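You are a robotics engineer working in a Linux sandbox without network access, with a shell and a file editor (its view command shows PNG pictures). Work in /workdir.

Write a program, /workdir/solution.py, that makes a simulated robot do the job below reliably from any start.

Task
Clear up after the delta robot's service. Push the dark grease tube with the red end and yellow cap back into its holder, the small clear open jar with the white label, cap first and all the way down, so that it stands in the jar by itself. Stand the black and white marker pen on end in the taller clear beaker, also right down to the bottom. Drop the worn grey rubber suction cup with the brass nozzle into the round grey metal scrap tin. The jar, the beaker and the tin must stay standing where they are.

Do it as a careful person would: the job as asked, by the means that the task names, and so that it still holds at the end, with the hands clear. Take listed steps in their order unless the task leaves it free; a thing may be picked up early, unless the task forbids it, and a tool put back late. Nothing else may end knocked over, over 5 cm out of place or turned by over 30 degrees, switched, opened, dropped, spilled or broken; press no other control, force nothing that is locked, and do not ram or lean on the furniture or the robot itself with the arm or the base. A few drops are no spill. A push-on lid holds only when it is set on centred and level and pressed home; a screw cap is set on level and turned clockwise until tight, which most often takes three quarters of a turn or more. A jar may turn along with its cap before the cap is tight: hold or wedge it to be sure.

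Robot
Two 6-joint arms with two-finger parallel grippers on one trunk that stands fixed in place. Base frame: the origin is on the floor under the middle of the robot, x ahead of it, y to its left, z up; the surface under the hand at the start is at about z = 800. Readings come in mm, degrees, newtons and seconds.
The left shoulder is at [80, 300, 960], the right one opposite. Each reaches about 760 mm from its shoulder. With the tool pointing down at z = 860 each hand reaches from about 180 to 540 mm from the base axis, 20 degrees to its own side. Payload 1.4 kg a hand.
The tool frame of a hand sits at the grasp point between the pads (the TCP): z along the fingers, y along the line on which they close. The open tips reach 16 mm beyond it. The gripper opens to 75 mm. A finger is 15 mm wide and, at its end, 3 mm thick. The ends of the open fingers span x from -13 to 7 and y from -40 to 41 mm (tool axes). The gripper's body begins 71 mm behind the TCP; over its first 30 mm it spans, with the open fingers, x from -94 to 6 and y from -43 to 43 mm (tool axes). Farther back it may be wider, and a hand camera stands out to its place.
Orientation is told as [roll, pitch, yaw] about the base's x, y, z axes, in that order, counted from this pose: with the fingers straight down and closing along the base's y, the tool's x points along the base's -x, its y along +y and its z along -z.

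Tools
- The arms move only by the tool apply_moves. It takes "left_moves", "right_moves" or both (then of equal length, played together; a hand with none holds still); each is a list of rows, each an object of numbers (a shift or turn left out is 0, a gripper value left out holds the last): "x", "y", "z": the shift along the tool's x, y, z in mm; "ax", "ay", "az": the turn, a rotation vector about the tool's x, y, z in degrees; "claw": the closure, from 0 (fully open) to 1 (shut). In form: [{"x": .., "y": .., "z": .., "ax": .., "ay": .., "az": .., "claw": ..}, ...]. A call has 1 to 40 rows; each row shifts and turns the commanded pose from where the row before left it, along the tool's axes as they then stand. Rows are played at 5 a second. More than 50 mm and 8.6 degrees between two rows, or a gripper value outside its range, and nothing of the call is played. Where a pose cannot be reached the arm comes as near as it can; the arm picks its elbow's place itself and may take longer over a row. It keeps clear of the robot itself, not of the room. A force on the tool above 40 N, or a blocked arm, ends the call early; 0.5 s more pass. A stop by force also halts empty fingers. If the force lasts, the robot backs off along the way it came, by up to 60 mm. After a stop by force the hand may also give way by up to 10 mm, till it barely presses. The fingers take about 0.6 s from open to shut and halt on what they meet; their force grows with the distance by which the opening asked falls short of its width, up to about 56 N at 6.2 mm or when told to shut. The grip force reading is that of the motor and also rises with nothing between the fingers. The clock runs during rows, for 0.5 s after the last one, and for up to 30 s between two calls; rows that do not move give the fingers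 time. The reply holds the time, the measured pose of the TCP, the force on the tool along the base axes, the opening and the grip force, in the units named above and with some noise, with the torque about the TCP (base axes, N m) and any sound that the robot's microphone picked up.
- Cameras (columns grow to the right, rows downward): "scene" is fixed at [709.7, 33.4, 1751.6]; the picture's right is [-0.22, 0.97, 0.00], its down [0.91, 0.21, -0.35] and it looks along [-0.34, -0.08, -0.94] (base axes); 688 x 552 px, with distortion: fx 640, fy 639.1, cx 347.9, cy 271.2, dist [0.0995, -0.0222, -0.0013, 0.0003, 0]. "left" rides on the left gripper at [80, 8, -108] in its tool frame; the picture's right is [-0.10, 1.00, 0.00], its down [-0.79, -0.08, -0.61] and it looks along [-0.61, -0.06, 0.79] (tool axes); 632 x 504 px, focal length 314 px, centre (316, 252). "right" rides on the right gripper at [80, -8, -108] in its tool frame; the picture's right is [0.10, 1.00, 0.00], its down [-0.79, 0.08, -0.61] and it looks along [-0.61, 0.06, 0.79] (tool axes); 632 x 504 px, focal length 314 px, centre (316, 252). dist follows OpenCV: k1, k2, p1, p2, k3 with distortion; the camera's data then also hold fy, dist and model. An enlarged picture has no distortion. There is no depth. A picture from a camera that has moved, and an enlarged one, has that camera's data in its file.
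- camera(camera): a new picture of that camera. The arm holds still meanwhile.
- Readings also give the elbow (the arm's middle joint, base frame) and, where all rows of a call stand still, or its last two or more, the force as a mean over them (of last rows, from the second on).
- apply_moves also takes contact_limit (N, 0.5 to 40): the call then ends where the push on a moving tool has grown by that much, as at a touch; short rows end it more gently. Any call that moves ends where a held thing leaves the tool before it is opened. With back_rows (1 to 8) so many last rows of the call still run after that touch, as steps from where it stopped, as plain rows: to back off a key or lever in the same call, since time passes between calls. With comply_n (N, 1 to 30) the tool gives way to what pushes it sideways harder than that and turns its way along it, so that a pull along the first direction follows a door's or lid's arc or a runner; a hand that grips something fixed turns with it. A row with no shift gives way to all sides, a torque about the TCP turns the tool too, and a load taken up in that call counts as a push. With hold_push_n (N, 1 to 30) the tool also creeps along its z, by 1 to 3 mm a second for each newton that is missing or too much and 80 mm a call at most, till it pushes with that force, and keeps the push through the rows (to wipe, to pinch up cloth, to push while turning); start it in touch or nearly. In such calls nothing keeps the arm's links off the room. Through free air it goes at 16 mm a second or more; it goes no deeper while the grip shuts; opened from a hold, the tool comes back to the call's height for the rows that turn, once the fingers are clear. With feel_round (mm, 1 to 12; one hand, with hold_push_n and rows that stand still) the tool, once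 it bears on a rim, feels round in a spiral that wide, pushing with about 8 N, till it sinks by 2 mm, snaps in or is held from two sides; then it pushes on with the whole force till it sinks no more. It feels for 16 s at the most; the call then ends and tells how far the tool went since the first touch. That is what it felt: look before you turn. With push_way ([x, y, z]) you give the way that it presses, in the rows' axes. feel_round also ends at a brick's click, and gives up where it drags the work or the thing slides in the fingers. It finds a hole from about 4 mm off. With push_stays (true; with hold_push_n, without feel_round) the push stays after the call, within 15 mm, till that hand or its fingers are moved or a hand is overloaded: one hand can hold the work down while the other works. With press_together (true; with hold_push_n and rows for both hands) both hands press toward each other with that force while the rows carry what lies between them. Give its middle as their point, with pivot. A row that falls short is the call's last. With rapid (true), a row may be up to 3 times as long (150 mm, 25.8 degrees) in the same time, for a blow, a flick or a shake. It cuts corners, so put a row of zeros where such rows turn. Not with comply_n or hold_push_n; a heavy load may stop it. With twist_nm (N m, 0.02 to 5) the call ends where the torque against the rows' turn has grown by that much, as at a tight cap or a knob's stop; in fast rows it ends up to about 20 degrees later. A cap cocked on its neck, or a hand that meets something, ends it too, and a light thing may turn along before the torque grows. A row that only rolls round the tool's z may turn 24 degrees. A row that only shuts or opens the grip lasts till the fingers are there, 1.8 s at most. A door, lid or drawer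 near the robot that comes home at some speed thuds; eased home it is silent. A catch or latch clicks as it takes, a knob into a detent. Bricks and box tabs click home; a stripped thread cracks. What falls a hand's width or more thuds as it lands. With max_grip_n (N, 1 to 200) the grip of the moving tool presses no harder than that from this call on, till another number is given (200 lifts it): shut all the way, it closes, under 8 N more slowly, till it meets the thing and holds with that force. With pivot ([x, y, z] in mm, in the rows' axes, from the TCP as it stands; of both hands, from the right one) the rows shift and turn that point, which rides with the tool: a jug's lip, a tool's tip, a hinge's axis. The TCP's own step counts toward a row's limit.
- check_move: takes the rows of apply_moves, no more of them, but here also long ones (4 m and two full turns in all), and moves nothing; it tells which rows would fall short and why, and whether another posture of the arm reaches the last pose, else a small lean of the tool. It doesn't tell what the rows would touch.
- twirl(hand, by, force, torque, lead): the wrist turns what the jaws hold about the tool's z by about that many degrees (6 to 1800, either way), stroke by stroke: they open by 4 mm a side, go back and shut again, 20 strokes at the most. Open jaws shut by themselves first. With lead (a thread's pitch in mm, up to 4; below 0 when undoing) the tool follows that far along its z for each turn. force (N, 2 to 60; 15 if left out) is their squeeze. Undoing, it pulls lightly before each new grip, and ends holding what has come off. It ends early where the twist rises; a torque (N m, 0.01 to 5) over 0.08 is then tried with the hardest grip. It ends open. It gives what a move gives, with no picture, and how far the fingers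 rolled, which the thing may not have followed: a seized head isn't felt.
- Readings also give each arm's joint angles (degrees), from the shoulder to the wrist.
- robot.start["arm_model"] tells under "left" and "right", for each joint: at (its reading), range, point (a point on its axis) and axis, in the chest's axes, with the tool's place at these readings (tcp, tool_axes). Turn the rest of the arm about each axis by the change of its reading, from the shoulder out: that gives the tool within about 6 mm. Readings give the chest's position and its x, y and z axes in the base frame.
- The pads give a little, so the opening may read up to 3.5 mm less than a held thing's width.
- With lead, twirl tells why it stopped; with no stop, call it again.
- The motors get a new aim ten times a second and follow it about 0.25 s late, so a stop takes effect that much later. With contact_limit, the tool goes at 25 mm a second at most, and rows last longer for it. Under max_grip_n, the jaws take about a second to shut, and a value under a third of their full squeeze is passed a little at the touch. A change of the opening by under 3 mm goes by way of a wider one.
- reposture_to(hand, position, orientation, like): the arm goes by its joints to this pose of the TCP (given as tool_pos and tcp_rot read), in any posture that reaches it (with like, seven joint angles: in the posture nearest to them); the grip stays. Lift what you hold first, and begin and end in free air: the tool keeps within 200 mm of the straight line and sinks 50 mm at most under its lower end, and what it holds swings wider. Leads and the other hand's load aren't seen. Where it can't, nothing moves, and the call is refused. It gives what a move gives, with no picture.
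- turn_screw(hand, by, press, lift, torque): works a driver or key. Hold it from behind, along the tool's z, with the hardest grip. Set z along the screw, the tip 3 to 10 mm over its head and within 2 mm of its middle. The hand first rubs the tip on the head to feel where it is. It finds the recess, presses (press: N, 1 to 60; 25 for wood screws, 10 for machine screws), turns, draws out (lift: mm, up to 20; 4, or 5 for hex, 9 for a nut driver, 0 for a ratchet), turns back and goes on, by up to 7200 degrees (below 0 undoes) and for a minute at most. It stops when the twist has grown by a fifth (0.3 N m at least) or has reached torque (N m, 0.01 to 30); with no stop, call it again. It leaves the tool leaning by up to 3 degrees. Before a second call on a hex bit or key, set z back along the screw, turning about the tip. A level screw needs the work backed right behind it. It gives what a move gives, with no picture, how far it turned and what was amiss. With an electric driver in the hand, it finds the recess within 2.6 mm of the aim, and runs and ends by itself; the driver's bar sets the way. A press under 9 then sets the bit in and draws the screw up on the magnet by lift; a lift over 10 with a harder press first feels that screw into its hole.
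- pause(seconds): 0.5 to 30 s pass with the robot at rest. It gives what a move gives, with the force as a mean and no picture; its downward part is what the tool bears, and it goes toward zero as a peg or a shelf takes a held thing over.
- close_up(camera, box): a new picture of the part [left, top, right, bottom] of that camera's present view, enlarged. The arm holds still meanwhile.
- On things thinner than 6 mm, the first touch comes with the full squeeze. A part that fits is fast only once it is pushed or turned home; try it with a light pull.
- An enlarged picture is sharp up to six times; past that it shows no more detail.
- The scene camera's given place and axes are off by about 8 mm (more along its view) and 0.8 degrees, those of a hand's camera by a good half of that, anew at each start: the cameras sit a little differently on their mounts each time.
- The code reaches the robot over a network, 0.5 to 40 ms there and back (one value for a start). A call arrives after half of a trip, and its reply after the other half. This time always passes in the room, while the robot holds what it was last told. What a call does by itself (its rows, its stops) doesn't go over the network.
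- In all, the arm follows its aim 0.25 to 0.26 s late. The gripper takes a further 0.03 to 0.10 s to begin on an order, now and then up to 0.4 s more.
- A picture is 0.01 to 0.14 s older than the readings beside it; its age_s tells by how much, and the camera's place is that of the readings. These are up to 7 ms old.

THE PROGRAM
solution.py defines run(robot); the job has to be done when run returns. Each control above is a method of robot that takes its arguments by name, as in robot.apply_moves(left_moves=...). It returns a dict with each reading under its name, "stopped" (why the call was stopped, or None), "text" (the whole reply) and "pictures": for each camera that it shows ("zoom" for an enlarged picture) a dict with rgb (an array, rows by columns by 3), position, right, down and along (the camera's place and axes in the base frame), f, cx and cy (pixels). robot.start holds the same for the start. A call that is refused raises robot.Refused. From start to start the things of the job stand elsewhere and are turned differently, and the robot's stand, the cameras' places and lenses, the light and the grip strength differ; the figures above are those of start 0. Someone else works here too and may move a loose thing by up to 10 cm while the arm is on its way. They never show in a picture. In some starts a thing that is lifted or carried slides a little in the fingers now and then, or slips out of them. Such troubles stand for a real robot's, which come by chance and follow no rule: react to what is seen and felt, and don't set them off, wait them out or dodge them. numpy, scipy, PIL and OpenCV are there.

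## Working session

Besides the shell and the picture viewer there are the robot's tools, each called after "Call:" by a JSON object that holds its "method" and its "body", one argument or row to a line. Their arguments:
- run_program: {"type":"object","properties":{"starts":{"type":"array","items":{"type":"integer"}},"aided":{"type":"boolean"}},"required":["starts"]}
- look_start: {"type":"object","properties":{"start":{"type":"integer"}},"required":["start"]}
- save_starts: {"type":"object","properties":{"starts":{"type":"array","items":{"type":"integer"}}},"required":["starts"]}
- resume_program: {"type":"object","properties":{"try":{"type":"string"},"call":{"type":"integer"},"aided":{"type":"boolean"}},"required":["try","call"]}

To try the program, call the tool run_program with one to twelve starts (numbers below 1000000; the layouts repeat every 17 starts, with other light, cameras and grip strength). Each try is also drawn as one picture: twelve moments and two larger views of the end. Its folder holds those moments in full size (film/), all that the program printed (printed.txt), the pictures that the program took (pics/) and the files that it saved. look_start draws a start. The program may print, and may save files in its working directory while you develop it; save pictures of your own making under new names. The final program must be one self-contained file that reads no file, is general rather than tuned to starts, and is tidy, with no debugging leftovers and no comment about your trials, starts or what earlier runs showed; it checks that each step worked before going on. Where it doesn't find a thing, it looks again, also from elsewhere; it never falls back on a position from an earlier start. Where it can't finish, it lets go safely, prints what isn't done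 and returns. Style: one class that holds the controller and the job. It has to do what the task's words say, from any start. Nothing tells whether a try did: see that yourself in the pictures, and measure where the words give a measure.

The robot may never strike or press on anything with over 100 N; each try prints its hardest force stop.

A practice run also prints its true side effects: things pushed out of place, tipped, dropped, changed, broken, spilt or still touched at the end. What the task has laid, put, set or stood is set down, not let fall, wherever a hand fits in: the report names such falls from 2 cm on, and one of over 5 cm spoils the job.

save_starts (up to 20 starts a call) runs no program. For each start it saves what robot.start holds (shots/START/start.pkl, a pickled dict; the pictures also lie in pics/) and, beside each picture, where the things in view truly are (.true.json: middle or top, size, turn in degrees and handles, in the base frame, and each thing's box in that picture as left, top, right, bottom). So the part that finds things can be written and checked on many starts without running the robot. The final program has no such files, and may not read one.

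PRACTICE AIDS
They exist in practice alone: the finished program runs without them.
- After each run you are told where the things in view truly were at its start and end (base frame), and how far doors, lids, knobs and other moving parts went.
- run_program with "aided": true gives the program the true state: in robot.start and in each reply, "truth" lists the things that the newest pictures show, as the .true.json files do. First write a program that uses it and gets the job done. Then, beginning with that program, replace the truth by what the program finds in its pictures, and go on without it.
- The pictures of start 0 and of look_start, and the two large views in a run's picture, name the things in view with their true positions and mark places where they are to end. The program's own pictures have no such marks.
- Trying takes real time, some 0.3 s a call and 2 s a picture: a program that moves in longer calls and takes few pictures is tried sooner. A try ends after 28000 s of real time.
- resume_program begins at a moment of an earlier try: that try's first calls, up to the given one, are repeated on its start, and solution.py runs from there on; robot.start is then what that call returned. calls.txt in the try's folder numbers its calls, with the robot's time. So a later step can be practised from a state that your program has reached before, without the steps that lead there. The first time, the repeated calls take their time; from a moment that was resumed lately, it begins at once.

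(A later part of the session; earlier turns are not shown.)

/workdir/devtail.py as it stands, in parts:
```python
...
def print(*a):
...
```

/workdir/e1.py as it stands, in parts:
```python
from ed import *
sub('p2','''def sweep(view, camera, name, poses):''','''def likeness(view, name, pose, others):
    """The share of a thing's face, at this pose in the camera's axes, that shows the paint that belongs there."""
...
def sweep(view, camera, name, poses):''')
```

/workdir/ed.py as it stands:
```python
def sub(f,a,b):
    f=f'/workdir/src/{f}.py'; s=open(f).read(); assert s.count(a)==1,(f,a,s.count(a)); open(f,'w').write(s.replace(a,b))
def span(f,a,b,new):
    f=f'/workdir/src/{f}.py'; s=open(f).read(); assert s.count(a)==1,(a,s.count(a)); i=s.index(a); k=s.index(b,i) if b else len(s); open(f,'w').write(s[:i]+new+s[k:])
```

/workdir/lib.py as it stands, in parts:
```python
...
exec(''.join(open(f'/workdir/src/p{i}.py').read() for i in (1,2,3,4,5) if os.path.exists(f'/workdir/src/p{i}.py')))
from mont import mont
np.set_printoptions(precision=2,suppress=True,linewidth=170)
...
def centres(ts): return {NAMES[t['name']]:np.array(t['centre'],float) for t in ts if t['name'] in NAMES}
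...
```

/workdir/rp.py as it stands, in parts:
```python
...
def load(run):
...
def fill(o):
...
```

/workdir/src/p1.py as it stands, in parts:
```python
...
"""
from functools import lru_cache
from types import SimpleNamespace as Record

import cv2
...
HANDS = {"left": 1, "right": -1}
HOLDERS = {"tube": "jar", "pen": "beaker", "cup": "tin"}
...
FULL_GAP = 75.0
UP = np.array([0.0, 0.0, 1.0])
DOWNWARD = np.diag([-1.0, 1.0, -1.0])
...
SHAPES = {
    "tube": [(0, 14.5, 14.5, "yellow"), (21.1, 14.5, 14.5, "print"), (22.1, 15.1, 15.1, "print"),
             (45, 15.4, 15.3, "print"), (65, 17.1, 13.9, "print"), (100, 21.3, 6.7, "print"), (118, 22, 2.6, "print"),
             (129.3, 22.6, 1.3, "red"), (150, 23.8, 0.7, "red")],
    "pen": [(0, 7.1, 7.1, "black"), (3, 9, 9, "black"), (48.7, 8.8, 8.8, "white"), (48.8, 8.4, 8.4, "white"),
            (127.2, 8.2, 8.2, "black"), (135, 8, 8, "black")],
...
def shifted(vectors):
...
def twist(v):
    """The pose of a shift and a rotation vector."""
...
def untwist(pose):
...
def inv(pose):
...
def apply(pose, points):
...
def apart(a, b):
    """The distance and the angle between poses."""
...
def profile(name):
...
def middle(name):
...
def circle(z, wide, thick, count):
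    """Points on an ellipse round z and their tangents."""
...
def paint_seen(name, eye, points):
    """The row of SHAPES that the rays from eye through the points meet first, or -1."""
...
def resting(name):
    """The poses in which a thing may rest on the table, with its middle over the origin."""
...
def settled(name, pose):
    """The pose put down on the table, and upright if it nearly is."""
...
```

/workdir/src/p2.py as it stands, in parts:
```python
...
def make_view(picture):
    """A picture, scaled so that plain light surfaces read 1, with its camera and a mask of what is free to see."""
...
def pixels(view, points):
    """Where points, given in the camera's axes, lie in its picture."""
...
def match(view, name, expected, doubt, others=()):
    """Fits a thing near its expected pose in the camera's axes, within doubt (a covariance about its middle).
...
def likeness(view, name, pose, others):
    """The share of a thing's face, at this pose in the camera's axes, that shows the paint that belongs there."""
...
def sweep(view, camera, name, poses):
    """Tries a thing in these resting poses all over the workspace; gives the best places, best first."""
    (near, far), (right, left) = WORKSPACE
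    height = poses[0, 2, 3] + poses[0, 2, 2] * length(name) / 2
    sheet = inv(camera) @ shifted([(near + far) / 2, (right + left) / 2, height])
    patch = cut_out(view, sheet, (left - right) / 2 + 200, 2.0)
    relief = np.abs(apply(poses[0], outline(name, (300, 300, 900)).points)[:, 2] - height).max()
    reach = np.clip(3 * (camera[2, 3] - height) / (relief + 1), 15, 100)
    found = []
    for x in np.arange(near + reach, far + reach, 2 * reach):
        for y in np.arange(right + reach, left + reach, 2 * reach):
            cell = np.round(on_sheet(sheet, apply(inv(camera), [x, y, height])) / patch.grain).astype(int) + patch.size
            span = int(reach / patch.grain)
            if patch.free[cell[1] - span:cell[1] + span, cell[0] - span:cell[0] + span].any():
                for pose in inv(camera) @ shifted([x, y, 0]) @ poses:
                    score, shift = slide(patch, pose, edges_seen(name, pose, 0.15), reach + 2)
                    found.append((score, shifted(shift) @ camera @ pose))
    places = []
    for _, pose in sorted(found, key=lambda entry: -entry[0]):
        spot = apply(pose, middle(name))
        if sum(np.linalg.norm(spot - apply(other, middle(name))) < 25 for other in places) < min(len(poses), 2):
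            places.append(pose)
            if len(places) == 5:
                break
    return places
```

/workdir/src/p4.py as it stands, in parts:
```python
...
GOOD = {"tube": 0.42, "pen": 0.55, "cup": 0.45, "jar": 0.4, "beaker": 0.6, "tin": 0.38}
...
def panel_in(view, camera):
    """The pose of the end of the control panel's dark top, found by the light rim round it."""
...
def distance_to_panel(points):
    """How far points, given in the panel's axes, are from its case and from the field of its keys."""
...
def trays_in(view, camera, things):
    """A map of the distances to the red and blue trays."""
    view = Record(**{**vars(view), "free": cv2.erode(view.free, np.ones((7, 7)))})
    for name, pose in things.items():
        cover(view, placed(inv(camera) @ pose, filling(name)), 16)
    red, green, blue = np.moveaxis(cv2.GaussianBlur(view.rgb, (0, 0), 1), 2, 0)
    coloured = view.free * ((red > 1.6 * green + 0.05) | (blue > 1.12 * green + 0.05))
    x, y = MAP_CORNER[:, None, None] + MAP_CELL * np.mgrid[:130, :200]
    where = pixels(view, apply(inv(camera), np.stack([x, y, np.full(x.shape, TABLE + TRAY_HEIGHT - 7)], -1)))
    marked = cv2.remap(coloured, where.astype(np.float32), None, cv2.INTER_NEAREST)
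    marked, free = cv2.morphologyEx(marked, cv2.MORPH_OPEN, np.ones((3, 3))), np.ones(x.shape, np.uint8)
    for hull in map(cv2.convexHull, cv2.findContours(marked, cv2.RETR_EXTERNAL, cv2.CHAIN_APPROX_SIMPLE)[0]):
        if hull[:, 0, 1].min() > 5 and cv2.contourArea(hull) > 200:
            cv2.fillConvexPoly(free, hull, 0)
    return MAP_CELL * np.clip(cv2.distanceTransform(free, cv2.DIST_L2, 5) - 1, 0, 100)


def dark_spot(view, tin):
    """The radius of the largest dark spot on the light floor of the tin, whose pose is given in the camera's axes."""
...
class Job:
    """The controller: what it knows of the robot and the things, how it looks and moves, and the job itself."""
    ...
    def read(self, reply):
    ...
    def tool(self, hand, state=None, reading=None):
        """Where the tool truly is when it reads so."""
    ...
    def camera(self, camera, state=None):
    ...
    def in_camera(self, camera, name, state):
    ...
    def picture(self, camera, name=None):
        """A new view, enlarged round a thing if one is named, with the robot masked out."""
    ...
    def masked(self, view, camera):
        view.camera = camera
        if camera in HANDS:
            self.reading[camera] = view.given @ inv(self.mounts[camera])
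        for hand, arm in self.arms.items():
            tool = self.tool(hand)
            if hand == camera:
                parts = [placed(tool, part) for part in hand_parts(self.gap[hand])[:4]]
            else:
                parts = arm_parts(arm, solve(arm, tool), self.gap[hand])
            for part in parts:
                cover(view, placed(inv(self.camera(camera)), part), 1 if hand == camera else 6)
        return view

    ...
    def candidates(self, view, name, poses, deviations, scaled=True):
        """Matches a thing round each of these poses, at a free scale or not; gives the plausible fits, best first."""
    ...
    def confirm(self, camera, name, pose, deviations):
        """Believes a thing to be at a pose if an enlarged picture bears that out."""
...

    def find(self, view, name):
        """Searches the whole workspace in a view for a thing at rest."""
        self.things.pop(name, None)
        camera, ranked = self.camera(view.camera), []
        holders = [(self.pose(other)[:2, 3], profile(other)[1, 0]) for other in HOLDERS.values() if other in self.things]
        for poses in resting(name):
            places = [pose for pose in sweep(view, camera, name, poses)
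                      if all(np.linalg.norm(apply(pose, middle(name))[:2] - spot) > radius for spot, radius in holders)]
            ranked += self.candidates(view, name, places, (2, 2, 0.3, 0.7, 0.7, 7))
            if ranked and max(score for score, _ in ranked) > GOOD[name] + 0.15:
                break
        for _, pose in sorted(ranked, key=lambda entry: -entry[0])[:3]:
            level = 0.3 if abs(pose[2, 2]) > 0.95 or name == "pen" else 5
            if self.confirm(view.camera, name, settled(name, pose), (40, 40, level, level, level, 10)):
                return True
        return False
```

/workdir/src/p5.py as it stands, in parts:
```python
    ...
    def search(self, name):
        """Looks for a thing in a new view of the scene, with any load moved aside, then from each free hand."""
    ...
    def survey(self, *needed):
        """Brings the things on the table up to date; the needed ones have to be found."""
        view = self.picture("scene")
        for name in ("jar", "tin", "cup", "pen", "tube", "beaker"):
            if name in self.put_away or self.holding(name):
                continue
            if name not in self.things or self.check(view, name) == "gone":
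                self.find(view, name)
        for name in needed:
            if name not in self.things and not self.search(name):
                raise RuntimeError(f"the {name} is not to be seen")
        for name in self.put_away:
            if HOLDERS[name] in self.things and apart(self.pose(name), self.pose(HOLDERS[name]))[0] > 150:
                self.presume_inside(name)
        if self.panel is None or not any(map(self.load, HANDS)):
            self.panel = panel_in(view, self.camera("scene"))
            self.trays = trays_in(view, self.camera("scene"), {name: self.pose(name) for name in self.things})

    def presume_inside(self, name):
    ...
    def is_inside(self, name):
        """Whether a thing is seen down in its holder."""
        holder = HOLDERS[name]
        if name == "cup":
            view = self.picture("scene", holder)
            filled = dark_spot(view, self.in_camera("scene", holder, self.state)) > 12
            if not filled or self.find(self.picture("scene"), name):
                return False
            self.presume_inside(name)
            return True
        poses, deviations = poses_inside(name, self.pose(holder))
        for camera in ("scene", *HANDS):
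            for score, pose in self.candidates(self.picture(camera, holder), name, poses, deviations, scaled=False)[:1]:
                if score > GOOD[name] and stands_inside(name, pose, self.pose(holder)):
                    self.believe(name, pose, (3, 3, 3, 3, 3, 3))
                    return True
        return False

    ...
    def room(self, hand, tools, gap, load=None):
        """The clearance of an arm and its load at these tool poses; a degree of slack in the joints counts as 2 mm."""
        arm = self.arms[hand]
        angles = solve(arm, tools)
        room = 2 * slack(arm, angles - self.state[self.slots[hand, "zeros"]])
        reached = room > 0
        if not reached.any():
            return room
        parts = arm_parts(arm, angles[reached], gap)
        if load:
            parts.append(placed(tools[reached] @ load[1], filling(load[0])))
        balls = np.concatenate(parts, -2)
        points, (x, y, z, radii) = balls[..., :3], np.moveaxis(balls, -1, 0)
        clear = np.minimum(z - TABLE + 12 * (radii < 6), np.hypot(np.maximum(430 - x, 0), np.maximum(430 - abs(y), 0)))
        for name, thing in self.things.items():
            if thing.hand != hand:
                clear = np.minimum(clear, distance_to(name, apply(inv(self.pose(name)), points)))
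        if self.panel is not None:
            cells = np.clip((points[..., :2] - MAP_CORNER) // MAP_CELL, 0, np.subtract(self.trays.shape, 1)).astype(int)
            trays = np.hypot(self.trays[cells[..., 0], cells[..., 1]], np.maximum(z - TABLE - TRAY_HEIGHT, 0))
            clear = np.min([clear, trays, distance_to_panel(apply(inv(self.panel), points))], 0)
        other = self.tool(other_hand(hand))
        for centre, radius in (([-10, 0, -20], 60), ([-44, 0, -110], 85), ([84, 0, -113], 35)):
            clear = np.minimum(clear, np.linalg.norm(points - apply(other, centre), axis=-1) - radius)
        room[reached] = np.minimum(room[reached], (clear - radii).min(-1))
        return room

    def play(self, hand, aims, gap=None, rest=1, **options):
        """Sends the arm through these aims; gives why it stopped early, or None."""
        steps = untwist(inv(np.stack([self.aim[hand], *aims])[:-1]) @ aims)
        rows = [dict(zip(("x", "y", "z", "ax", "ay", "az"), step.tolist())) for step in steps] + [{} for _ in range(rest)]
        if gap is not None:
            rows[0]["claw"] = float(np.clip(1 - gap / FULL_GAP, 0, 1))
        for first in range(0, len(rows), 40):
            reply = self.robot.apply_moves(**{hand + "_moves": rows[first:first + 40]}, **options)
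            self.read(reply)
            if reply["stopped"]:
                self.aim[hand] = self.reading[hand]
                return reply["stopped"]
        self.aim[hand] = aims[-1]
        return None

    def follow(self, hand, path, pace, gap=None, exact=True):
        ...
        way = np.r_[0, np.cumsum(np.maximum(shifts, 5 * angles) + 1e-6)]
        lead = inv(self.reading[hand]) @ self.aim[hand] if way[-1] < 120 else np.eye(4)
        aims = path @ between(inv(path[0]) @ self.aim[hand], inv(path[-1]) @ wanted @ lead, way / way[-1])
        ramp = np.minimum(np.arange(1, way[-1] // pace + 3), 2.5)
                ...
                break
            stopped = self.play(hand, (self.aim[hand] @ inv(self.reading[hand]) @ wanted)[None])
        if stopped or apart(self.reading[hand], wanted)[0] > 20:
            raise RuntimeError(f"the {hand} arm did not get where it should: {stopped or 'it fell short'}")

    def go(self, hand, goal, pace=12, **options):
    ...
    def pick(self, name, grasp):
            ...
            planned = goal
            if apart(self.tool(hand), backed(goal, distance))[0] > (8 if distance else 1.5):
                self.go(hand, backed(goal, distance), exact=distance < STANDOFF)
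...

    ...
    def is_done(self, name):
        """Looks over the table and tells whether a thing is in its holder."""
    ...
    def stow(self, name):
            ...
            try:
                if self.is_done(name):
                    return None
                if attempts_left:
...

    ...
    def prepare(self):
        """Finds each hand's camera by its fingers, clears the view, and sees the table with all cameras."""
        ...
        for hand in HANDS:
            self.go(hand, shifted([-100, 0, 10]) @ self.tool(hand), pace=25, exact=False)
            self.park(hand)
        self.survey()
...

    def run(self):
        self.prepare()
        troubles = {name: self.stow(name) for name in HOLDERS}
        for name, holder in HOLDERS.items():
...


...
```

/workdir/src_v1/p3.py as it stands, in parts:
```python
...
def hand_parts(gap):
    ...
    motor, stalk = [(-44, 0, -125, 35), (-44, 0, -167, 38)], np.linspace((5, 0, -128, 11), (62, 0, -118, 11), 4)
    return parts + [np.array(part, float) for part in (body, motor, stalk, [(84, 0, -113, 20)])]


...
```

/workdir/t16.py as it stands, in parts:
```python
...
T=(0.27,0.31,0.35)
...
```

```bash
cd /workdir && cat > t32.py <<'E'
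from lib import *
import rp
class R: pass
def samples(view,name,pose):
    z, wide, thick = profile(name)
    heights = np.linspace(2, z[-1] - 2, 24)
    rings = zip(heights, 0.6 * np.interp(heights, z, wide), 0.6 * np.interp(heights, z, thick))
    points = np.concatenate([circle(*ring, 6)[0] for ring in rings])
    paints = np.array([row[3] for row in SHAPES[name]])[paint_seen(name, inv(pose)[:3, 3], points)]
    where = pixels(view, apply(pose, points)).astype(np.float32)[None]
    seen = cv2.remap(view.free, where, None, cv2.INTER_NEAREST)[0] > 0
    return paints[seen],cv2.remap(view.rgb, where, None, cv2.INTER_LINEAR)[0][seen]
rows=[]
for st in range(0,34):
    s=pickle.load(open(f'shots/{st}/start.pkl','rb')); r=R(); r.start=s
    j=Job(r); T=centres((lambda d:d if isinstance(d,list) else d['things'])(json.load(open(glob.glob(f'shots/{st}/pics/*scene.true.json')[0]))))
    view=j.masked(make_view(s['pictures']['scene']),'scene'); cam=j.camera('scene')
    for name in ('cup','pen','tube'):
        for poses in resting(name):
            for sc,p in j.candidates(view,name,sweep(view,cam,name,poses),(2,2,.3,.7,.7,7)):
                c=apply(p,middle(name)); real=name in T and np.linalg.norm((c-T[name])[:2])<50
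                rows.append((st,name,real,sc,c,*samples(view,name,inv(cam)@p)))
pickle.dump(rows,open('tmp/paint.pkl','wb'))
E
timeout 570 python3 t32.py; python3 -c "
import pickle,numpy as np
np.set_printoptions(precision=2,suppress=True,linewidth=200)
for st,name,real,sc,c,p,rgb in pickle.load(open('tmp/paint.pkl','rb')):
    if (real and sc>0.55 and st in (0,8,16,22,28,30,32)) or (not real and sc>0.43 and name!='pen'): print(st,name,real,round(sc,2),c[:2].round(),{str(k):(int((p==k).sum()),np.median(rgb[p==k],0)) for k in set(p)})
" | sed 's/array//g; s/dtype=float32//g'
```

```text
0 cup True 0.8 [ 531. -184.] {'yellow': (50, ([1.14, 0.95, 0.51], )), 'grey': (94, ([0.53, 0.5 , 0.47], ))}
0 cup False 0.48 [598. 233.] {'yellow': (24, ([0.51, 0.58, 0.79], )), 'grey': (120, ([0.58, 0.58, 0.61], ))}
0 cup False 0.46 [625. 233.] {'yellow': (24, ([0.47, 0.58, 0.84], )), 'grey': (120, ([0.56, 0.6 , 0.65], ))}
0 pen True 0.76 [348. -96.] {'white': (81, ([1.38, 1.32, 1.29], )), 'black': (63, ([0.29, 0.28, 0.28], ))}
0 pen True 0.74 [348. -96.] {'white': (81, ([1.37, 1.32, 1.3 ], )), 'black': (63, ([0.28, 0.29, 0.29], ))}
0 tube True 0.68 [394. 176.] {'red': (24, ([0.59, 0.45, 0.46], )), 'print': (119, ([0.85, 0.76, 0.77], )), 'yellow': (1, ([0.65, 0.57, 0.46], ))}
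0 tube True 0.64 [396. 176.] {'red': (24, ([0.58, 0.4 , 0.43], )), 'print': (119, ([0.84, 0.76, 0.78], )), 'yellow': (1, ([0.63, 0.55, 0.45], ))}
2 tube False 0.44 [612. 393.] {'red': (18, ([0.71, 0.15, 0.13], )), 'print': (53, ([0.95, 0.49, 0.48], ))}
5 cup False 0.47 [659. 269.] {'yellow': (26, ([0.43, 0.53, 0.77], )), 'grey': (118, ([0.55, 0.58, 0.62], ))}
5 cup False 0.46 [639. 269.] {'yellow': (26, ([0.5 , 0.59, 0.81], )), 'grey': (118, ([0.56, 0.58, 0.61], ))}
6 cup False 0.55 [634. 272.] {'yellow': (27, ([0.43, 0.53, 0.76], )), 'grey': (117, ([0.55, 0.58, 0.6 ], ))}
6 cup False 0.48 [642. 272.] {'yellow': (25, ([0.41, 0.51, 0.77], )), 'grey': (119, ([0.54, 0.57, 0.59], ))}
8 cup True 0.9 [465. -59.] {'yellow': (51, ([1.42, 1.31, 0.86], )), 'grey': (93, ([0.6 , 0.58, 0.53], ))}
8 pen True 0.82 [360.   1.] {'white': (84, ([1.37, 1.38, 1.36], )), 'black': (60, ([0.34, 0.34, 0.34], ))}
8 pen True 0.82 [360.   1.] {'white': (84, ([1.37, 1.38, 1.36], )), 'black': (60, ([0.34, 0.34, 0.34], ))}
8 tube True 0.61 [402. 267.] {'red': (4, ([0.55, 0.32, 0.31], )), 'print': (27, ([0.33, 0.32, 0.31], )), 'yellow': (2, ([0.7 , 0.62, 0.42], ))}
9 cup False 0.58 [588. 242.] {'yellow': (24, ([0.37, 0.46, 0.7 ], )), 'grey': (120, ([0.52, 0.55, 0.57], ))}
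9 tube False 0.44 [596. 278.] {'red': (18, ([0.71, 0.16, 0.14], )), 'print': (102, ([0.86, 0.34, 0.32], )), 'yellow': (23, ([0.82, 0.29, 0.28], ))}
9 tube False 0.44 [631. 315.] {'red': (18, ([0.73, 0.17, 0.14], )), 'print': (102, ([0.96, 0.42, 0.4 ], )), 'yellow': (24, ([0.59, 0.47, 0.46], ))}
10 tube False 0.44 [596. 273.] {'red': (18, ([0.71, 0.16, 0.12], )), 'print': (95, ([0.83, 0.39, 0.37], ))}
11 tube False 0.49 [402. 299.] {'red': (18, ([0.57, 0.42, 0.42], )), 'print': (42, ([0.53, 0.54, 0.53], ))}
11 tube False 0.44 [668. 235.] {'red': (20, ([0.36, 0.47, 0.78], )), 'print': (108, ([0.36, 0.51, 0.9 ], )), 'yellow': (16, ([0.5 , 0.38, 0.37], ))}
13 cup False 0.47 [670. 256.] {'yellow': (27, ([0.4 , 0.51, 0.78], )), 'grey': (117, ([0.52, 0.52, 0.58], ))}
16 cup True 0.9 [ 503. -190.] {'yellow': (47, ([1.38, 1.25, 0.79], )), 'grey': (97, ([0.52, 0.49, 0.45], ))}
16 pen True 0.75 [359. -57.] {'white': (78, ([1.4 , 1.38, 1.37], )), 'black': (66, ([0.31, 0.31, 0.31], ))}
16 pen True 0.69 [360. -57.] {'white': (78, ([1.38, 1.36, 1.35], )), 'black': (66, ([0.3 , 0.29, 0.29], ))}
16 tube True 0.63 [413. 213.] {'red': (29, ([0.56, 0.47, 0.48], )), 'print': (115, ([0.8 , 0.75, 0.77], ))}
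17 cup False 0.44 [614. 203.] {'yellow': (24, ([0.52, 0.59, 0.8 ], )), 'grey': (120, ([0.58, 0.59, 0.62], ))}
17 tube False 0.46 [ 437. -392.] {'red': (18, ([0.37, 0.34, 0.32], )), 'print': (14, ([0.3 , 0.29, 0.29], ))}
18 cup False 0.46 [643. 267.] {'yellow': (24, ([0.52, 0.59, 0.8 ], )), 'grey': (120, ([0.55, 0.56, 0.61], ))}
19 cup False 0.56 [628. 262.] {'yellow': (30, ([0.43, 0.5 , 0.72], )), 'grey': (114, ([0.52, 0.53, 0.56], ))}
19 tube False 0.44 [613. 403.] {'red': (18, ([0.68, 0.16, 0.13], )), 'print': (102, ([0.61, 0.44, 0.42], ))}
19 tube False 0.43 [610. 388.] {'red': (18, ([0.68, 0.16, 0.14], )), 'print': (102, ([0.82, 0.48, 0.46], ))}
20 cup False 0.61 [642. 250.] {'yellow': (27, ([0.38, 0.46, 0.71], )), 'grey': (117, ([0.48, 0.52, 0.57], ))}
20 tube False 0.46 [640. 348.] {'red': (18, ([0.71, 0.16, 0.13], )), 'print': (90, ([0.41, 0.37, 0.36], ))}
21 cup False 0.59 [608. 267.] {'yellow': (24, ([0.5 , 0.58, 0.81], )), 'grey': (120, ([0.53, 0.54, 0.56], ))}
21 cup False 0.46 [646. 263.] {'yellow': (25, ([0.5 , 0.57, 0.78], )), 'grey': (119, ([0.55, 0.58, 0.62], ))}
22 cup True 0.67 [ 569. -171.] {'yellow': (47, ([1.35, 1.37, 1.26], )), 'grey': (97, ([0.57, 0.54, 0.49], ))}
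22 cup False 0.43 [963. 219.] {'yellow': (27, ([0.83, 0.63, 0.62], )), 'grey': (117, ([0.18, 0.12, 0.12], ))}
22 pen True 0.76 [372. -80.] {'white': (84, ([1.33, 1.35, 1.34], )), 'black': (60, ([0.46, 0.46, 0.45], ))}
22 pen True 0.69 [373. -80.] {'white': (84, ([1.33, 1.32, 1.31], )), 'black': (60, ([0.45, 0.45, 0.44], ))}
22 tube True 0.63 [428. 182.] {'red': (24, ([0.64, 0.45, 0.48], )), 'print': (117, ([0.83, 0.76, 0.78], )), 'yellow': (3, ([0.56, 0.46, 0.38], ))}
23 tube False 0.43 [554. 403.] {'red': (18, ([0.51, 0.12, 0.1 ], )), 'print': (81, ([0.94, 0.52, 0.5 ], ))}
26 tube False 0.43 [ 615. -379.] {'red': (18, ([0.34, 0.35, 0.34], )), 'print': (77, ([0.36, 0.35, 0.35], ))}
27 cup False 0.44 [665. 147.] {'yellow': (36, ([1.25, 1.23, 1.25], )), 'grey': (108, ([0.7 , 0.78, 1.03], ))}
27 cup False 0.47 [643. 244.] {'yellow': (24, ([0.53, 0.6 , 0.81], )), 'grey': (120, ([0.52, 0.52, 0.57], ))}
28 cup True 0.88 [ 473. -156.] {'yellow': (47, ([1.39, 1.28, 0.83], )), 'grey': (97, ([0.56, 0.54, 0.49], ))}
28 pen True 0.75 [367. -19.] {'white': (82, ([1.38, 1.41, 1.41], )), 'black': (62, ([0.36, 0.38, 0.38], ))}
28 pen True 0.75 [367. -19.] {'white': (82, ([1.38, 1.41, 1.4 ], )), 'black': (62, ([0.36, 0.38, 0.37], ))}
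28 tube True 0.64 [423. 251.] {'red': (44, ([0.65, 0.57, 0.57], )), 'print': (100, ([0.53, 0.47, 0.47], ))}
28 tube True 0.61 [421. 252.] {'red': (35, ([0.58, 0.46, 0.46], )), 'print': (109, ([0.51, 0.45, 0.46], ))}
28 tube False 0.49 [430. 379.] {'red': (18, ([0.69, 0.54, 0.53], )), 'print': (66, ([0.37, 0.37, 0.37], ))}
30 cup True 0.82 [ 571. -185.] {'yellow': (40, ([1.47, 1.45, 1.15], )), 'grey': (104, ([0.59, 0.57, 0.52], ))}
30 pen True 0.71 [409. -76.] {'white': (84, ([1.38, 1.39, 1.38], )), 'black': (60, ([0.35, 0.35, 0.35], ))}
30 pen True 0.69 [409. -76.] {'white': (84, ([1.37, 1.37, 1.36], )), 'black': (60, ([0.35, 0.35, 0.35], ))}
30 tube True 0.59 [456. 192.] {'red': (35, ([0.66, 0.6 , 0.59], )), 'print': (109, ([0.7 , 0.65, 0.65], ))}
30 tube True 0.56 [457. 190.] {'red': (37, ([0.65, 0.58, 0.58], )), 'print': (107, ([0.69, 0.67, 0.67], ))}
32 cup True 0.69 [ 527. -123.] {'yellow': (48, ([1.42, 1.42, 1.36], )), 'grey': (96, ([0.61, 0.58, 0.53], ))}
32 pen True 0.75 [352.  -8.] {'white': (84, ([1.37, 1.38, 1.38], )), 'black': (60, ([0.33, 0.33, 0.32], ))}
32 pen True 0.68 [353.  -8.] {'white': (84, ([1.34, 1.35, 1.34], )), 'black': (60, ([0.35, 0.36, 0.35], ))}
32 tube True 0.72 [402. 262.] {'red': (24, ([0.64, 0.43, 0.45], )), 'print': (118, ([0.83, 0.74, 0.76], )), 'yellow': (2, ([0.61, 0.51, 0.33], ))}
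32 tube True 0.68 [407. 259.] {'red': (24, ([0.55, 0.37, 0.37], )), 'print': (118, ([0.84, 0.76, 0.77], )), 'yellow': (2, ([0.6 , 0.51, 0.34], ))}
32 tube False 0.44 [652. 394.] {'red': (21, ([0.55, 0.49, 0.5 ], )), 'print': (108, ([0.9 , 0.34, 0.32], )), 'yellow': (15, ([0.65, 0.12, 0.1 ], ))}
```

```bash
cd /workdir && python3 -c "
import pickle,numpy as np,collections
np.set_printoptions(precision=2,suppress=True,linewidth=200)
G={'tube':.42,'pen':.55,'cup':.45}
d=collections.defaultdict(list)
for st,name,real,sc,c,p,rgb in pickle.load(open('tmp/paint.pkl','rb')):
    r,g,b=rgb.T
    f=((r>1.6*g+.05)&(p!='red')&(p!='yellow'))|(b>1.12*g+.05)
    if sc>G[name]*(1 if real else .9): d[name,real].append((round(float(f.mean()),2),round(float(sc),2),st,int(c[0]),int(c[1])))
for k,v in d.items(): print(k,len(v),sorted(v,reverse=bool(k[1]))[:30])
"
```

```text
('cup', np.True_) 34 [(0.0, 0.9, 29, 552, -162), (0.0, 0.9, 17, 547, -212), (0.0, 0.9, 16, 502, -189), (0.0, 0.9, 11, 499, -161), (0.0, 0.9, 8, 465, -59), (0.0, 0.89, 5, 569, -154), (0.0, 0.88, 33, 499, -208), (0.0, 0.88, 28, 473, -155), (0.0, 0.88, 19, 559, -181), (0.0, 0.87, 26, 515, -192), (0.0, 0.87, 6, 596, -198), (0.0, 0.85, 27, 530, -189), (0.0, 0.85, 24, 515, -141), (0.0, 0.85, 9, 494, -201), (0.0, 0.83, 25, 470, -98), (0.0, 0.83, 21, 520, -175), (0.0, 0.83, 13, 578, -181), (0.0, 0.83, 12, 544, -171), (0.0, 0.82, 30, 570, -185), (0.0, 0.82, 4, 549, -182), (0.0, 0.81, 7, 514, -159), (0.0, 0.81, 2, 555, -177), (0.0, 0.8, 0, 530, -184), (0.0, 0.79, 20, 587, -145), (0.0, 0.79, 14, 547, -219), (0.0, 0.79, 10, 510, -202), (0.0, 0.77, 31, 555, -200), (0.0, 0.77, 18, 483, -227), (0.0, 0.76, 15, 546, -140), (0.0, 0.75, 23, 586, -193)]
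('cup', np.False_) 23 [(0.0, 0.41, 7, 686, -328), (0.0, 0.41, 9, 688, -370), (0.0, 0.41, 17, 670, -375), (0.17, 0.43, 22, 963, 219), (0.22, 0.41, 6, 669, -57), (0.54, 0.42, 13, 624, 254), (0.56, 0.44, 17, 614, 203), (0.56, 0.48, 0, 598, 232), (0.56, 0.58, 9, 587, 241), (0.57, 0.46, 18, 643, 266), (0.57, 0.59, 21, 608, 267), (0.58, 0.41, 16, 606, 271), (0.59, 0.46, 5, 639, 268), (0.6, 0.46, 0, 624, 232), (0.6, 0.47, 27, 642, 244), (0.6, 0.55, 6, 633, 272), (0.61, 0.61, 20, 642, 250), (0.62, 0.47, 13, 669, 255), (0.62, 0.48, 6, 642, 271), (0.62, 0.56, 19, 627, 262), (0.63, 0.47, 5, 659, 269), (0.65, 0.46, 21, 645, 262), (0.77, 0.44, 27, 665, 147)]
('pen', np.True_) 68 [(0.0, 0.82, 31, 387, -66), (0.0, 0.82, 24, 366, -9), (0.0, 0.82, 11, 392, -27), (0.0, 0.82, 10, 349, -96), (0.0, 0.82, 8, 359, 0), (0.0, 0.82, 8, 359, 0), (0.0, 0.81, 2, 363, -59), (0.0, 0.8, 13, 416, -73), (0.0, 0.79, 26, 378, -74), (0.0, 0.79, 25, 363, -35), (0.0, 0.79, 24, 365, -9), (0.0, 0.79, 3, 378, -58), (0.0, 0.78, 25, 363, -35), (0.0, 0.78, 20, 379, -78), (0.0, 0.78, 10, 350, -96), (0.0, 0.78, 7, 368, -22), (0.0, 0.78, 2, 363, -59), (0.0, 0.77, 31, 386, -66), (0.0, 0.77, 14, 377, -85), (0.0, 0.77, 7, 368, -22), (0.0, 0.77, 4, 391, -73), (0.0, 0.76, 33, 354, -78), (0.0, 0.76, 26, 377, -74), (0.0, 0.76, 22, 371, -79), (0.0, 0.76, 19, 368, -66), (0.0, 0.76, 15, 369, -27), (0.0, 0.76, 11, 393, -27), (0.0, 0.76, 9, 358, -84), (0.0, 0.76, 6, 369, -58), (0.0, 0.76, 5, 372, -58)]
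('tube', np.True_) 63 [(0.07, 0.68, 0, 394, 176), (0.06, 0.76, 31, 434, 204), (0.06, 0.76, 31, 432, 202), (0.06, 0.71, 4, 443, 199), (0.06, 0.71, 4, 438, 198), (0.06, 0.64, 0, 396, 175), (0.05, 0.72, 2, 409, 210), (0.05, 0.71, 20, 431, 193), (0.05, 0.7, 13, 461, 195), (0.05, 0.68, 21, 412, 205), (0.05, 0.66, 23, 407, 217), (0.05, 0.42, 17, 417, 147), (0.04, 0.72, 32, 402, 262), (0.04, 0.72, 2, 411, 209), (0.04, 0.69, 21, 415, 203), (0.04, 0.69, 20, 426, 191), (0.04, 0.68, 18, 432, 208), (0.04, 0.65, 12, 416, 196), (0.03, 0.77, 26, 428, 196), (0.03, 0.77, 26, 425, 193), (0.03, 0.74, 14, 424, 186), (0.03, 0.69, 10, 401, 174), (0.03, 0.68, 24, 412, 259), (0.03, 0.68, 24, 411, 258), (0.03, 0.68, 10, 399, 173), (0.03, 0.64, 27, 425, 188), (0.03, 0.64, 18, 434, 208), (0.03, 0.62, 27, 427, 187), (0.03, 0.6, 12, 414, 197), (0.02, 0.74, 14, 424, 186)]
('tube', np.False_) 47 [(0.0, 0.38, 15, 691, -275), (0.0, 0.4, 23, 417, 347), (0.0, 0.4, 24, 603, -302), (0.0, 0.4, 31, 629, -315), (0.0, 0.4, 33, 584, -345), (0.0, 0.43, 26, 615, -379), (0.0, 0.46, 17, 436, -392), (0.0, 0.49, 11, 402, 298), (0.0, 0.49, 28, 429, 378), (0.2, 0.46, 20, 639, 348), (0.42, 0.43, 19, 610, 387), (0.45, 0.38, 2, 610, 312), (0.48, 0.4, 2, 615, 306), (0.49, 0.39, 2, 621, 307), (0.49, 0.44, 19, 612, 403), (0.51, 0.41, 6, 626, 407), (0.6, 0.43, 23, 553, 402), (0.62, 0.38, 0, 629, 187), (0.66, 0.44, 2, 612, 392), (0.69, 0.39, 3, 521, 384), (0.69, 0.39, 8, 592, 369), (0.69, 0.39, 13, 650, 295), (0.69, 0.39, 14, 635, 297), (0.69, 0.4, 11, 685, 374), (0.7, 0.4, 1, 625, 313), (0.71, 0.38, 33, 593, 293), (0.71, 0.42, 28, 619, 348), (0.71, 0.44, 9, 595, 278), (0.71, 0.44, 9, 630, 314), (0.72, 0.39, 8, 505, 295)]
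('pen', np.False_) 23 [(0.0, 0.51, 5, 666, -354), (0.0, 0.51, 8, 680, -275), (0.0, 0.51, 8, 681, -274), (0.0, 0.51, 11, 706, -313), (0.0, 0.51, 20, 738, -364), (0.0, 0.51, 25, 681, -325), (0.0, 0.51, 25, 683, -325), (0.0, 0.52, 15, 697, -303), (0.0, 0.53, 6, 684, -344), (0.0, 0.53, 20, 738, -372), (0.0, 0.53, 29, 699, -347), (0.0, 0.54, 1, 687, -340), (0.0, 0.54, 3, 673, -344), (0.0, 0.54, 8, 713, -267), (0.88, 0.54, 7, 506, 230), (1.0, 0.5, 25, 566, 283), (1.0, 0.5, 30, 654, 404), (1.0, 0.51, 3, 619, 269), (1.0, 0.51, 17, 673, 137), (1.0, 0.51, 30, 600, 234), (1.0, 0.51, 31, 709, 202), (1.0, 0.52, 31, 706, 203), (1.0, 0.53, 4, 543, 122)]
```

```bash
cd /workdir && cat > e2.py <<'E'
from ed import *
span('p2','def likeness(view, name, pose, others):','def sweep(view','''def tray_coloured(rgb):
    red, green, blue = np.moveaxis(rgb, -1, 0)
    return (red > 1.6 * green + 0.05) | (blue > 1.12 * green + 0.05)


def is_tray(view, name, pose):
    """Whether a match at this pose in the camera's axes shows a tray's colour where the thing has none."""
    z, wide, thick = profile(name)
    heights = np.linspace(2, z[-1] - 2, 24)
    rings = zip(heights, 0.6 * np.interp(heights, z, wide), 0.6 * np.interp(heights, z, thick))
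    points = np.concatenate([circle(*ring, 6)[0] for ring in rings])
    plain = np.array([row[3] not in ("red", "glass") for row in SHAPES[name]])[paint_seen(name, inv(pose)[:3, 3], points)]
    where = pixels(view, apply(pose, points)).astype(np.float32)[None]
    return (tray_coloured(cv2.remap(view.rgb, where, None, cv2.INTER_LINEAR)[0]) & plain).mean() > 0.18


''')
sub('p4','''    red, green, blue = np.moveaxis(cv2.GaussianBlur(view.rgb, (0, 0), 1), 2, 0)
    coloured = view.free * ((red > 1.6 * green + 0.05) | (blue > 1.12 * green + 0.05))
''','''    coloured = view.free * tray_coloured(cv2.GaussianBlur(view.rgb, (0, 0), 1))
''')
E
python3 e2.py; cat > t33.py <<'E'
from lib import *
import rp,re
# dark spot in tin: empty vs filled ; colour of the tin
for run in ['011_start4','011_start6','011_start8','011_start9','011_start10','011_start11','011_start13','011_start14','010_start12','009_start8']:
    L=rp.load(run); t=open(f'runs/{run}/notes.txt').read()
    ns=[int(m) for m in re.findall(r"#(\d+) close_up[^\n]*\n(?:     cands[^\n]*\n)?(?:     confirm tin|#\d+ camera \{'camera': 'scene'\}\n     cands cup)",t)]
    out=[]
    for n in ns:
        view=make_view(rp.fill(L[n][2])['pictures']['zoom'])
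        T=centres(L[n][2]['truth'])
        if 'tin' not in T: continue
        pose=inv(view.given)@shifted(T['tin']*[1,1,0]+[0,0,800])
        f=match(view,'tin',pose,np.diag([15,15,15,1,1,.1])**2)
        inside='cup' in T and np.linalg.norm((T['cup']-T['tin'])[:2])<30
        out.append((n,inside,round(float(f.score),2),round(float(dark_spot(view,f.pose)),1),bool(is_tray(view,'tin',f.pose))))
    print(run,out)
E
python3 t33.py
```

```text
011_start4 [(7, np.False_, 0.56, 10.0, False), (146, np.True_, 0.55, 17.4, False), (153, np.True_, 0.55, 17.2, False)]
011_start6 [(7, np.False_, 0.62, 8.4, False), (149, np.True_, 0.51, 25.2, False), (159, np.True_, 0.51, 25.2, False)]
011_start8 [(7, np.False_, 0.64, 8.0, False), (140, np.True_, 0.61, 27.0, False)]
011_start9 [(7, np.False_, 0.67, 8.0, False), (150, np.True_, 0.67, 21.6, False), (161, np.True_, 0.68, 21.6, False)]
011_start10 [(7, np.False_, 0.47, 8.0, False), (164, np.True_, 0.57, 22.0, False), (171, np.True_, 0.57, 22.2, False)]
011_start11 [(7, np.False_, 0.64, 9.4, False), (153, np.True_, 0.63, 22.6, False), (160, np.True_, 0.65, 22.4, False)]
011_start13 [(7, np.False_, 0.52, 6.4, False), (143, np.True_, 0.52, 19.0, False), (153, np.True_, 0.52, 19.0, False)]
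011_start14 [(7, np.False_, 0.66, 8.4, False), (152, np.True_, 0.5, 21.8, False), (159, np.True_, 0.5, 21.8, False)]
010_start12 [(7, np.False_, 0.58, 8.4, False)]
009_start8 [(7, np.False_, 0.65, 8.0, False)]
```

```bash
cd /workdir && cat > e3.py <<'E'
from ed import *
sub('p1','from functools import lru_cache\n','from functools import lru_cache\nfrom itertools import islice\n')
sub('p2','row[3] not in ("red", "glass") for row','row[3] != "red" for row')
sub('p2','''    """Tries a thing in these resting poses all over the workspace; gives the best places, best first."""''','''    """Tries a thing in these resting poses all over the workspace; yields the places, best first."""''')
sub('p2','''            places.append(pose)
            if len(places) == 5:
                break
    return places
''','''            places.append(pose)
            yield pose
''')
span('p4','''    def find(self, view, name):''',None,'''    def is_plausible(self, view, name, pose):
        """Whether a match is neither in a holder's place, nor in the panel's, nor a part of a tray."""
        spot = apply(pose, middle(name))
        for holder in self.things.keys() & HOLDERS.values():
            if np.linalg.norm((spot - self.pose(holder)[:3, 3])[:2]) < profile(holder)[1, 0]:
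                return False
        if name in HOLDERS and is_tray(view, name, inv(self.camera(view.camera)) @ pose):
            return False
        return distance_to_panel(apply(inv(self.panel), spot)) > 0

    def find(self, view, name):
        """Searches the whole workspace in a view for a thing at rest."""
        self.things.pop(name, None)
        ranked = []
        for poses in resting(name):
            places = sweep(view, self.camera(view.camera), name, poses)
            places = islice((pose for pose in places if self.is_plausible(view, name, pose)), 5)
            fits = self.candidates(view, name, places, (2, 2, 0.3, 0.7, 0.7, 7))
            ranked += [(score, pose) for score, pose in fits if self.is_plausible(view, name, pose)]
            if ranked and max(score for score, _ in ranked) > GOOD[name] + 0.15:
                break
        for _, pose in sorted(ranked, key=lambda entry: -entry[0])[:3]:
            level = 0.3 if abs(pose[2, 2]) > 0.95 or name == "pen" else 5
            if self.confirm(view.camera, name, settled(name, pose), (40, 40, level, level, level, 10)):
                return True
        return False

''')
sub('p5','''        view = self.picture("scene")
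        for name in ("jar", "tin", "cup", "pen", "tube", "beaker"):''','''        view, parked = self.picture("scene"), not any(map(self.load, HANDS))
        if parked:
            self.panel = panel_in(view, self.camera("scene"))
        for name in ("jar", "tin", "cup", "pen", "tube", "beaker"):''')
sub('p5','''        for name in needed:
            if name not in self.things and not self.search(name):''','''        if parked:
            self.trays = trays_in(view, self.camera("scene"), {name: self.pose(name) for name in self.things})
        for name in needed:
            if name not in self.things and not self.search(name):''')
sub('p5','''        if self.panel is None or not any(map(self.load, HANDS)):
            self.panel = panel_in(view, self.camera("scene"))
            self.trays = trays_in(view, self.camera("scene"), {name: self.pose(name) for name in self.things})
''','')
sub('p5','''            view = self.picture("scene", holder)
            filled = dark_spot(view, self.in_camera("scene", holder, self.state)) > 12
            if not filled or self.find(self.picture("scene"), name):
                return False
            self.presume_inside(name)
            return True
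''','''            filled = dark_spot(self.picture("scene", holder), self.in_camera("scene", holder, self.state)) > 13
            if filled:
                self.presume_inside(name)
            return filled
''')
sub('p5','        if self.panel is not None:\n','        if self.trays is not None:\n')
sub('p5','''        reached = room > 0
''','''        room = np.minimum(room, np.linalg.norm(apply(tools, HAND_CAMERA) - arm.points[1], axis=-1) - 75)
        reached = room > 0
''')
sub('p5','([84, 0, -113], 35)','(HAND_CAMERA, 35)')
sub('p3','[(84, 0, -113, 20)]','[(*HAND_CAMERA, 20)]')
sub('p1','UP = np.array','HAND_CAMERA = (84, 0, -113)\nUP = np.array')
sub('p5','''            if reply["stopped"]:
                self.aim[hand] = self.reading[hand]
                return reply["stopped"]
''','''            stopped = reply["stopped"] or next((key for key in reply if "out of reach" in key), None)
            if stopped:
                self.aim[hand] = self.reading[hand]
                return stopped
''')
sub('p5','''        lead = inv(self.reading[hand]) @ self.aim[hand] if way[-1] < 120 else np.eye(4)
''','''        most = np.repeat([10, 2], 3) * (way[-1] < 120)
        lead = twist(np.clip(untwist(inv(self.reading[hand]) @ self.aim[hand]), -most, most))
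''')
sub('p5','apart(self.reading[hand], wanted)[0] > 20:','apart(self.reading[hand], wanted)[0] > 25:')
sub('p5','(8 if distance else 1.5)','(8 if distance else 2.5)')
sub('p5','''            try:
                if self.is_done(name):''','''            try:
                if self.trays is None:
                    self.prepare()
                if self.is_done(name):''')
sub('p5','''            self.go(hand, shifted([-100, 0, 10]) @ self.tool(hand), pace=25, exact=False)
''','''            tool = self.tool(hand)
            self.go(hand, shifted([min(300 - tool[0, 3], 0), 0, 10]) @ tool, pace=25, exact=False)
''')
sub('p5','''        self.prepare()
        troubles =''','''        troubles =''')
E
python3 e3.py; tail -5 src/p4.py | cat -A | cut -c1-60; head -2 src/p5.py; ./build.sh; python3 - <<'E'
exec(open('/workdir/lib.py').read().replace('from mont import mont',''))
s=pickle.load(open('/workdir/shots/7/start.pkl','rb'))
class R: start=s
j=Job(R); print(j.arms['left'].points)
E
sed -i "s/extra = \[l for l in o\['text'\].split('\\\\n') if not l.startswith(('left', 'right', 'chest', 'time'))\]/extra = [l for l in o['text'].split('\\\\n') if 'reach' in l or not l.startswith(('left', 'right', 'chest', 'time'))]/" devtail.py; grep -n "extra =" devtail.py; ./build.sh
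```

```text
            level = 0.3 if abs(pose[2, 2]) > 0.95 or name ==
            if self.confirm(view.camera, name, settled(name,
                return True$
        return False$
$
    def look(self, camera, *names):
        """Takes a picture, learns from it, and tells for each named thing what check does."""
[[  60.    299.9   919.1 ]
 [  80.    299.89  960.  ]
 [ 212.02  299.86 1188.61]
 [ 454.13  299.92 1118.04]
 [ 454.2   299.9  1044.07]
 [ 454.2   299.9  1044.07]]
29:                extra = [l for l in o['text'].split('\n') if 'reach' in l or not l.startswith(('left', 'right', 'chest', 'time'))]
```

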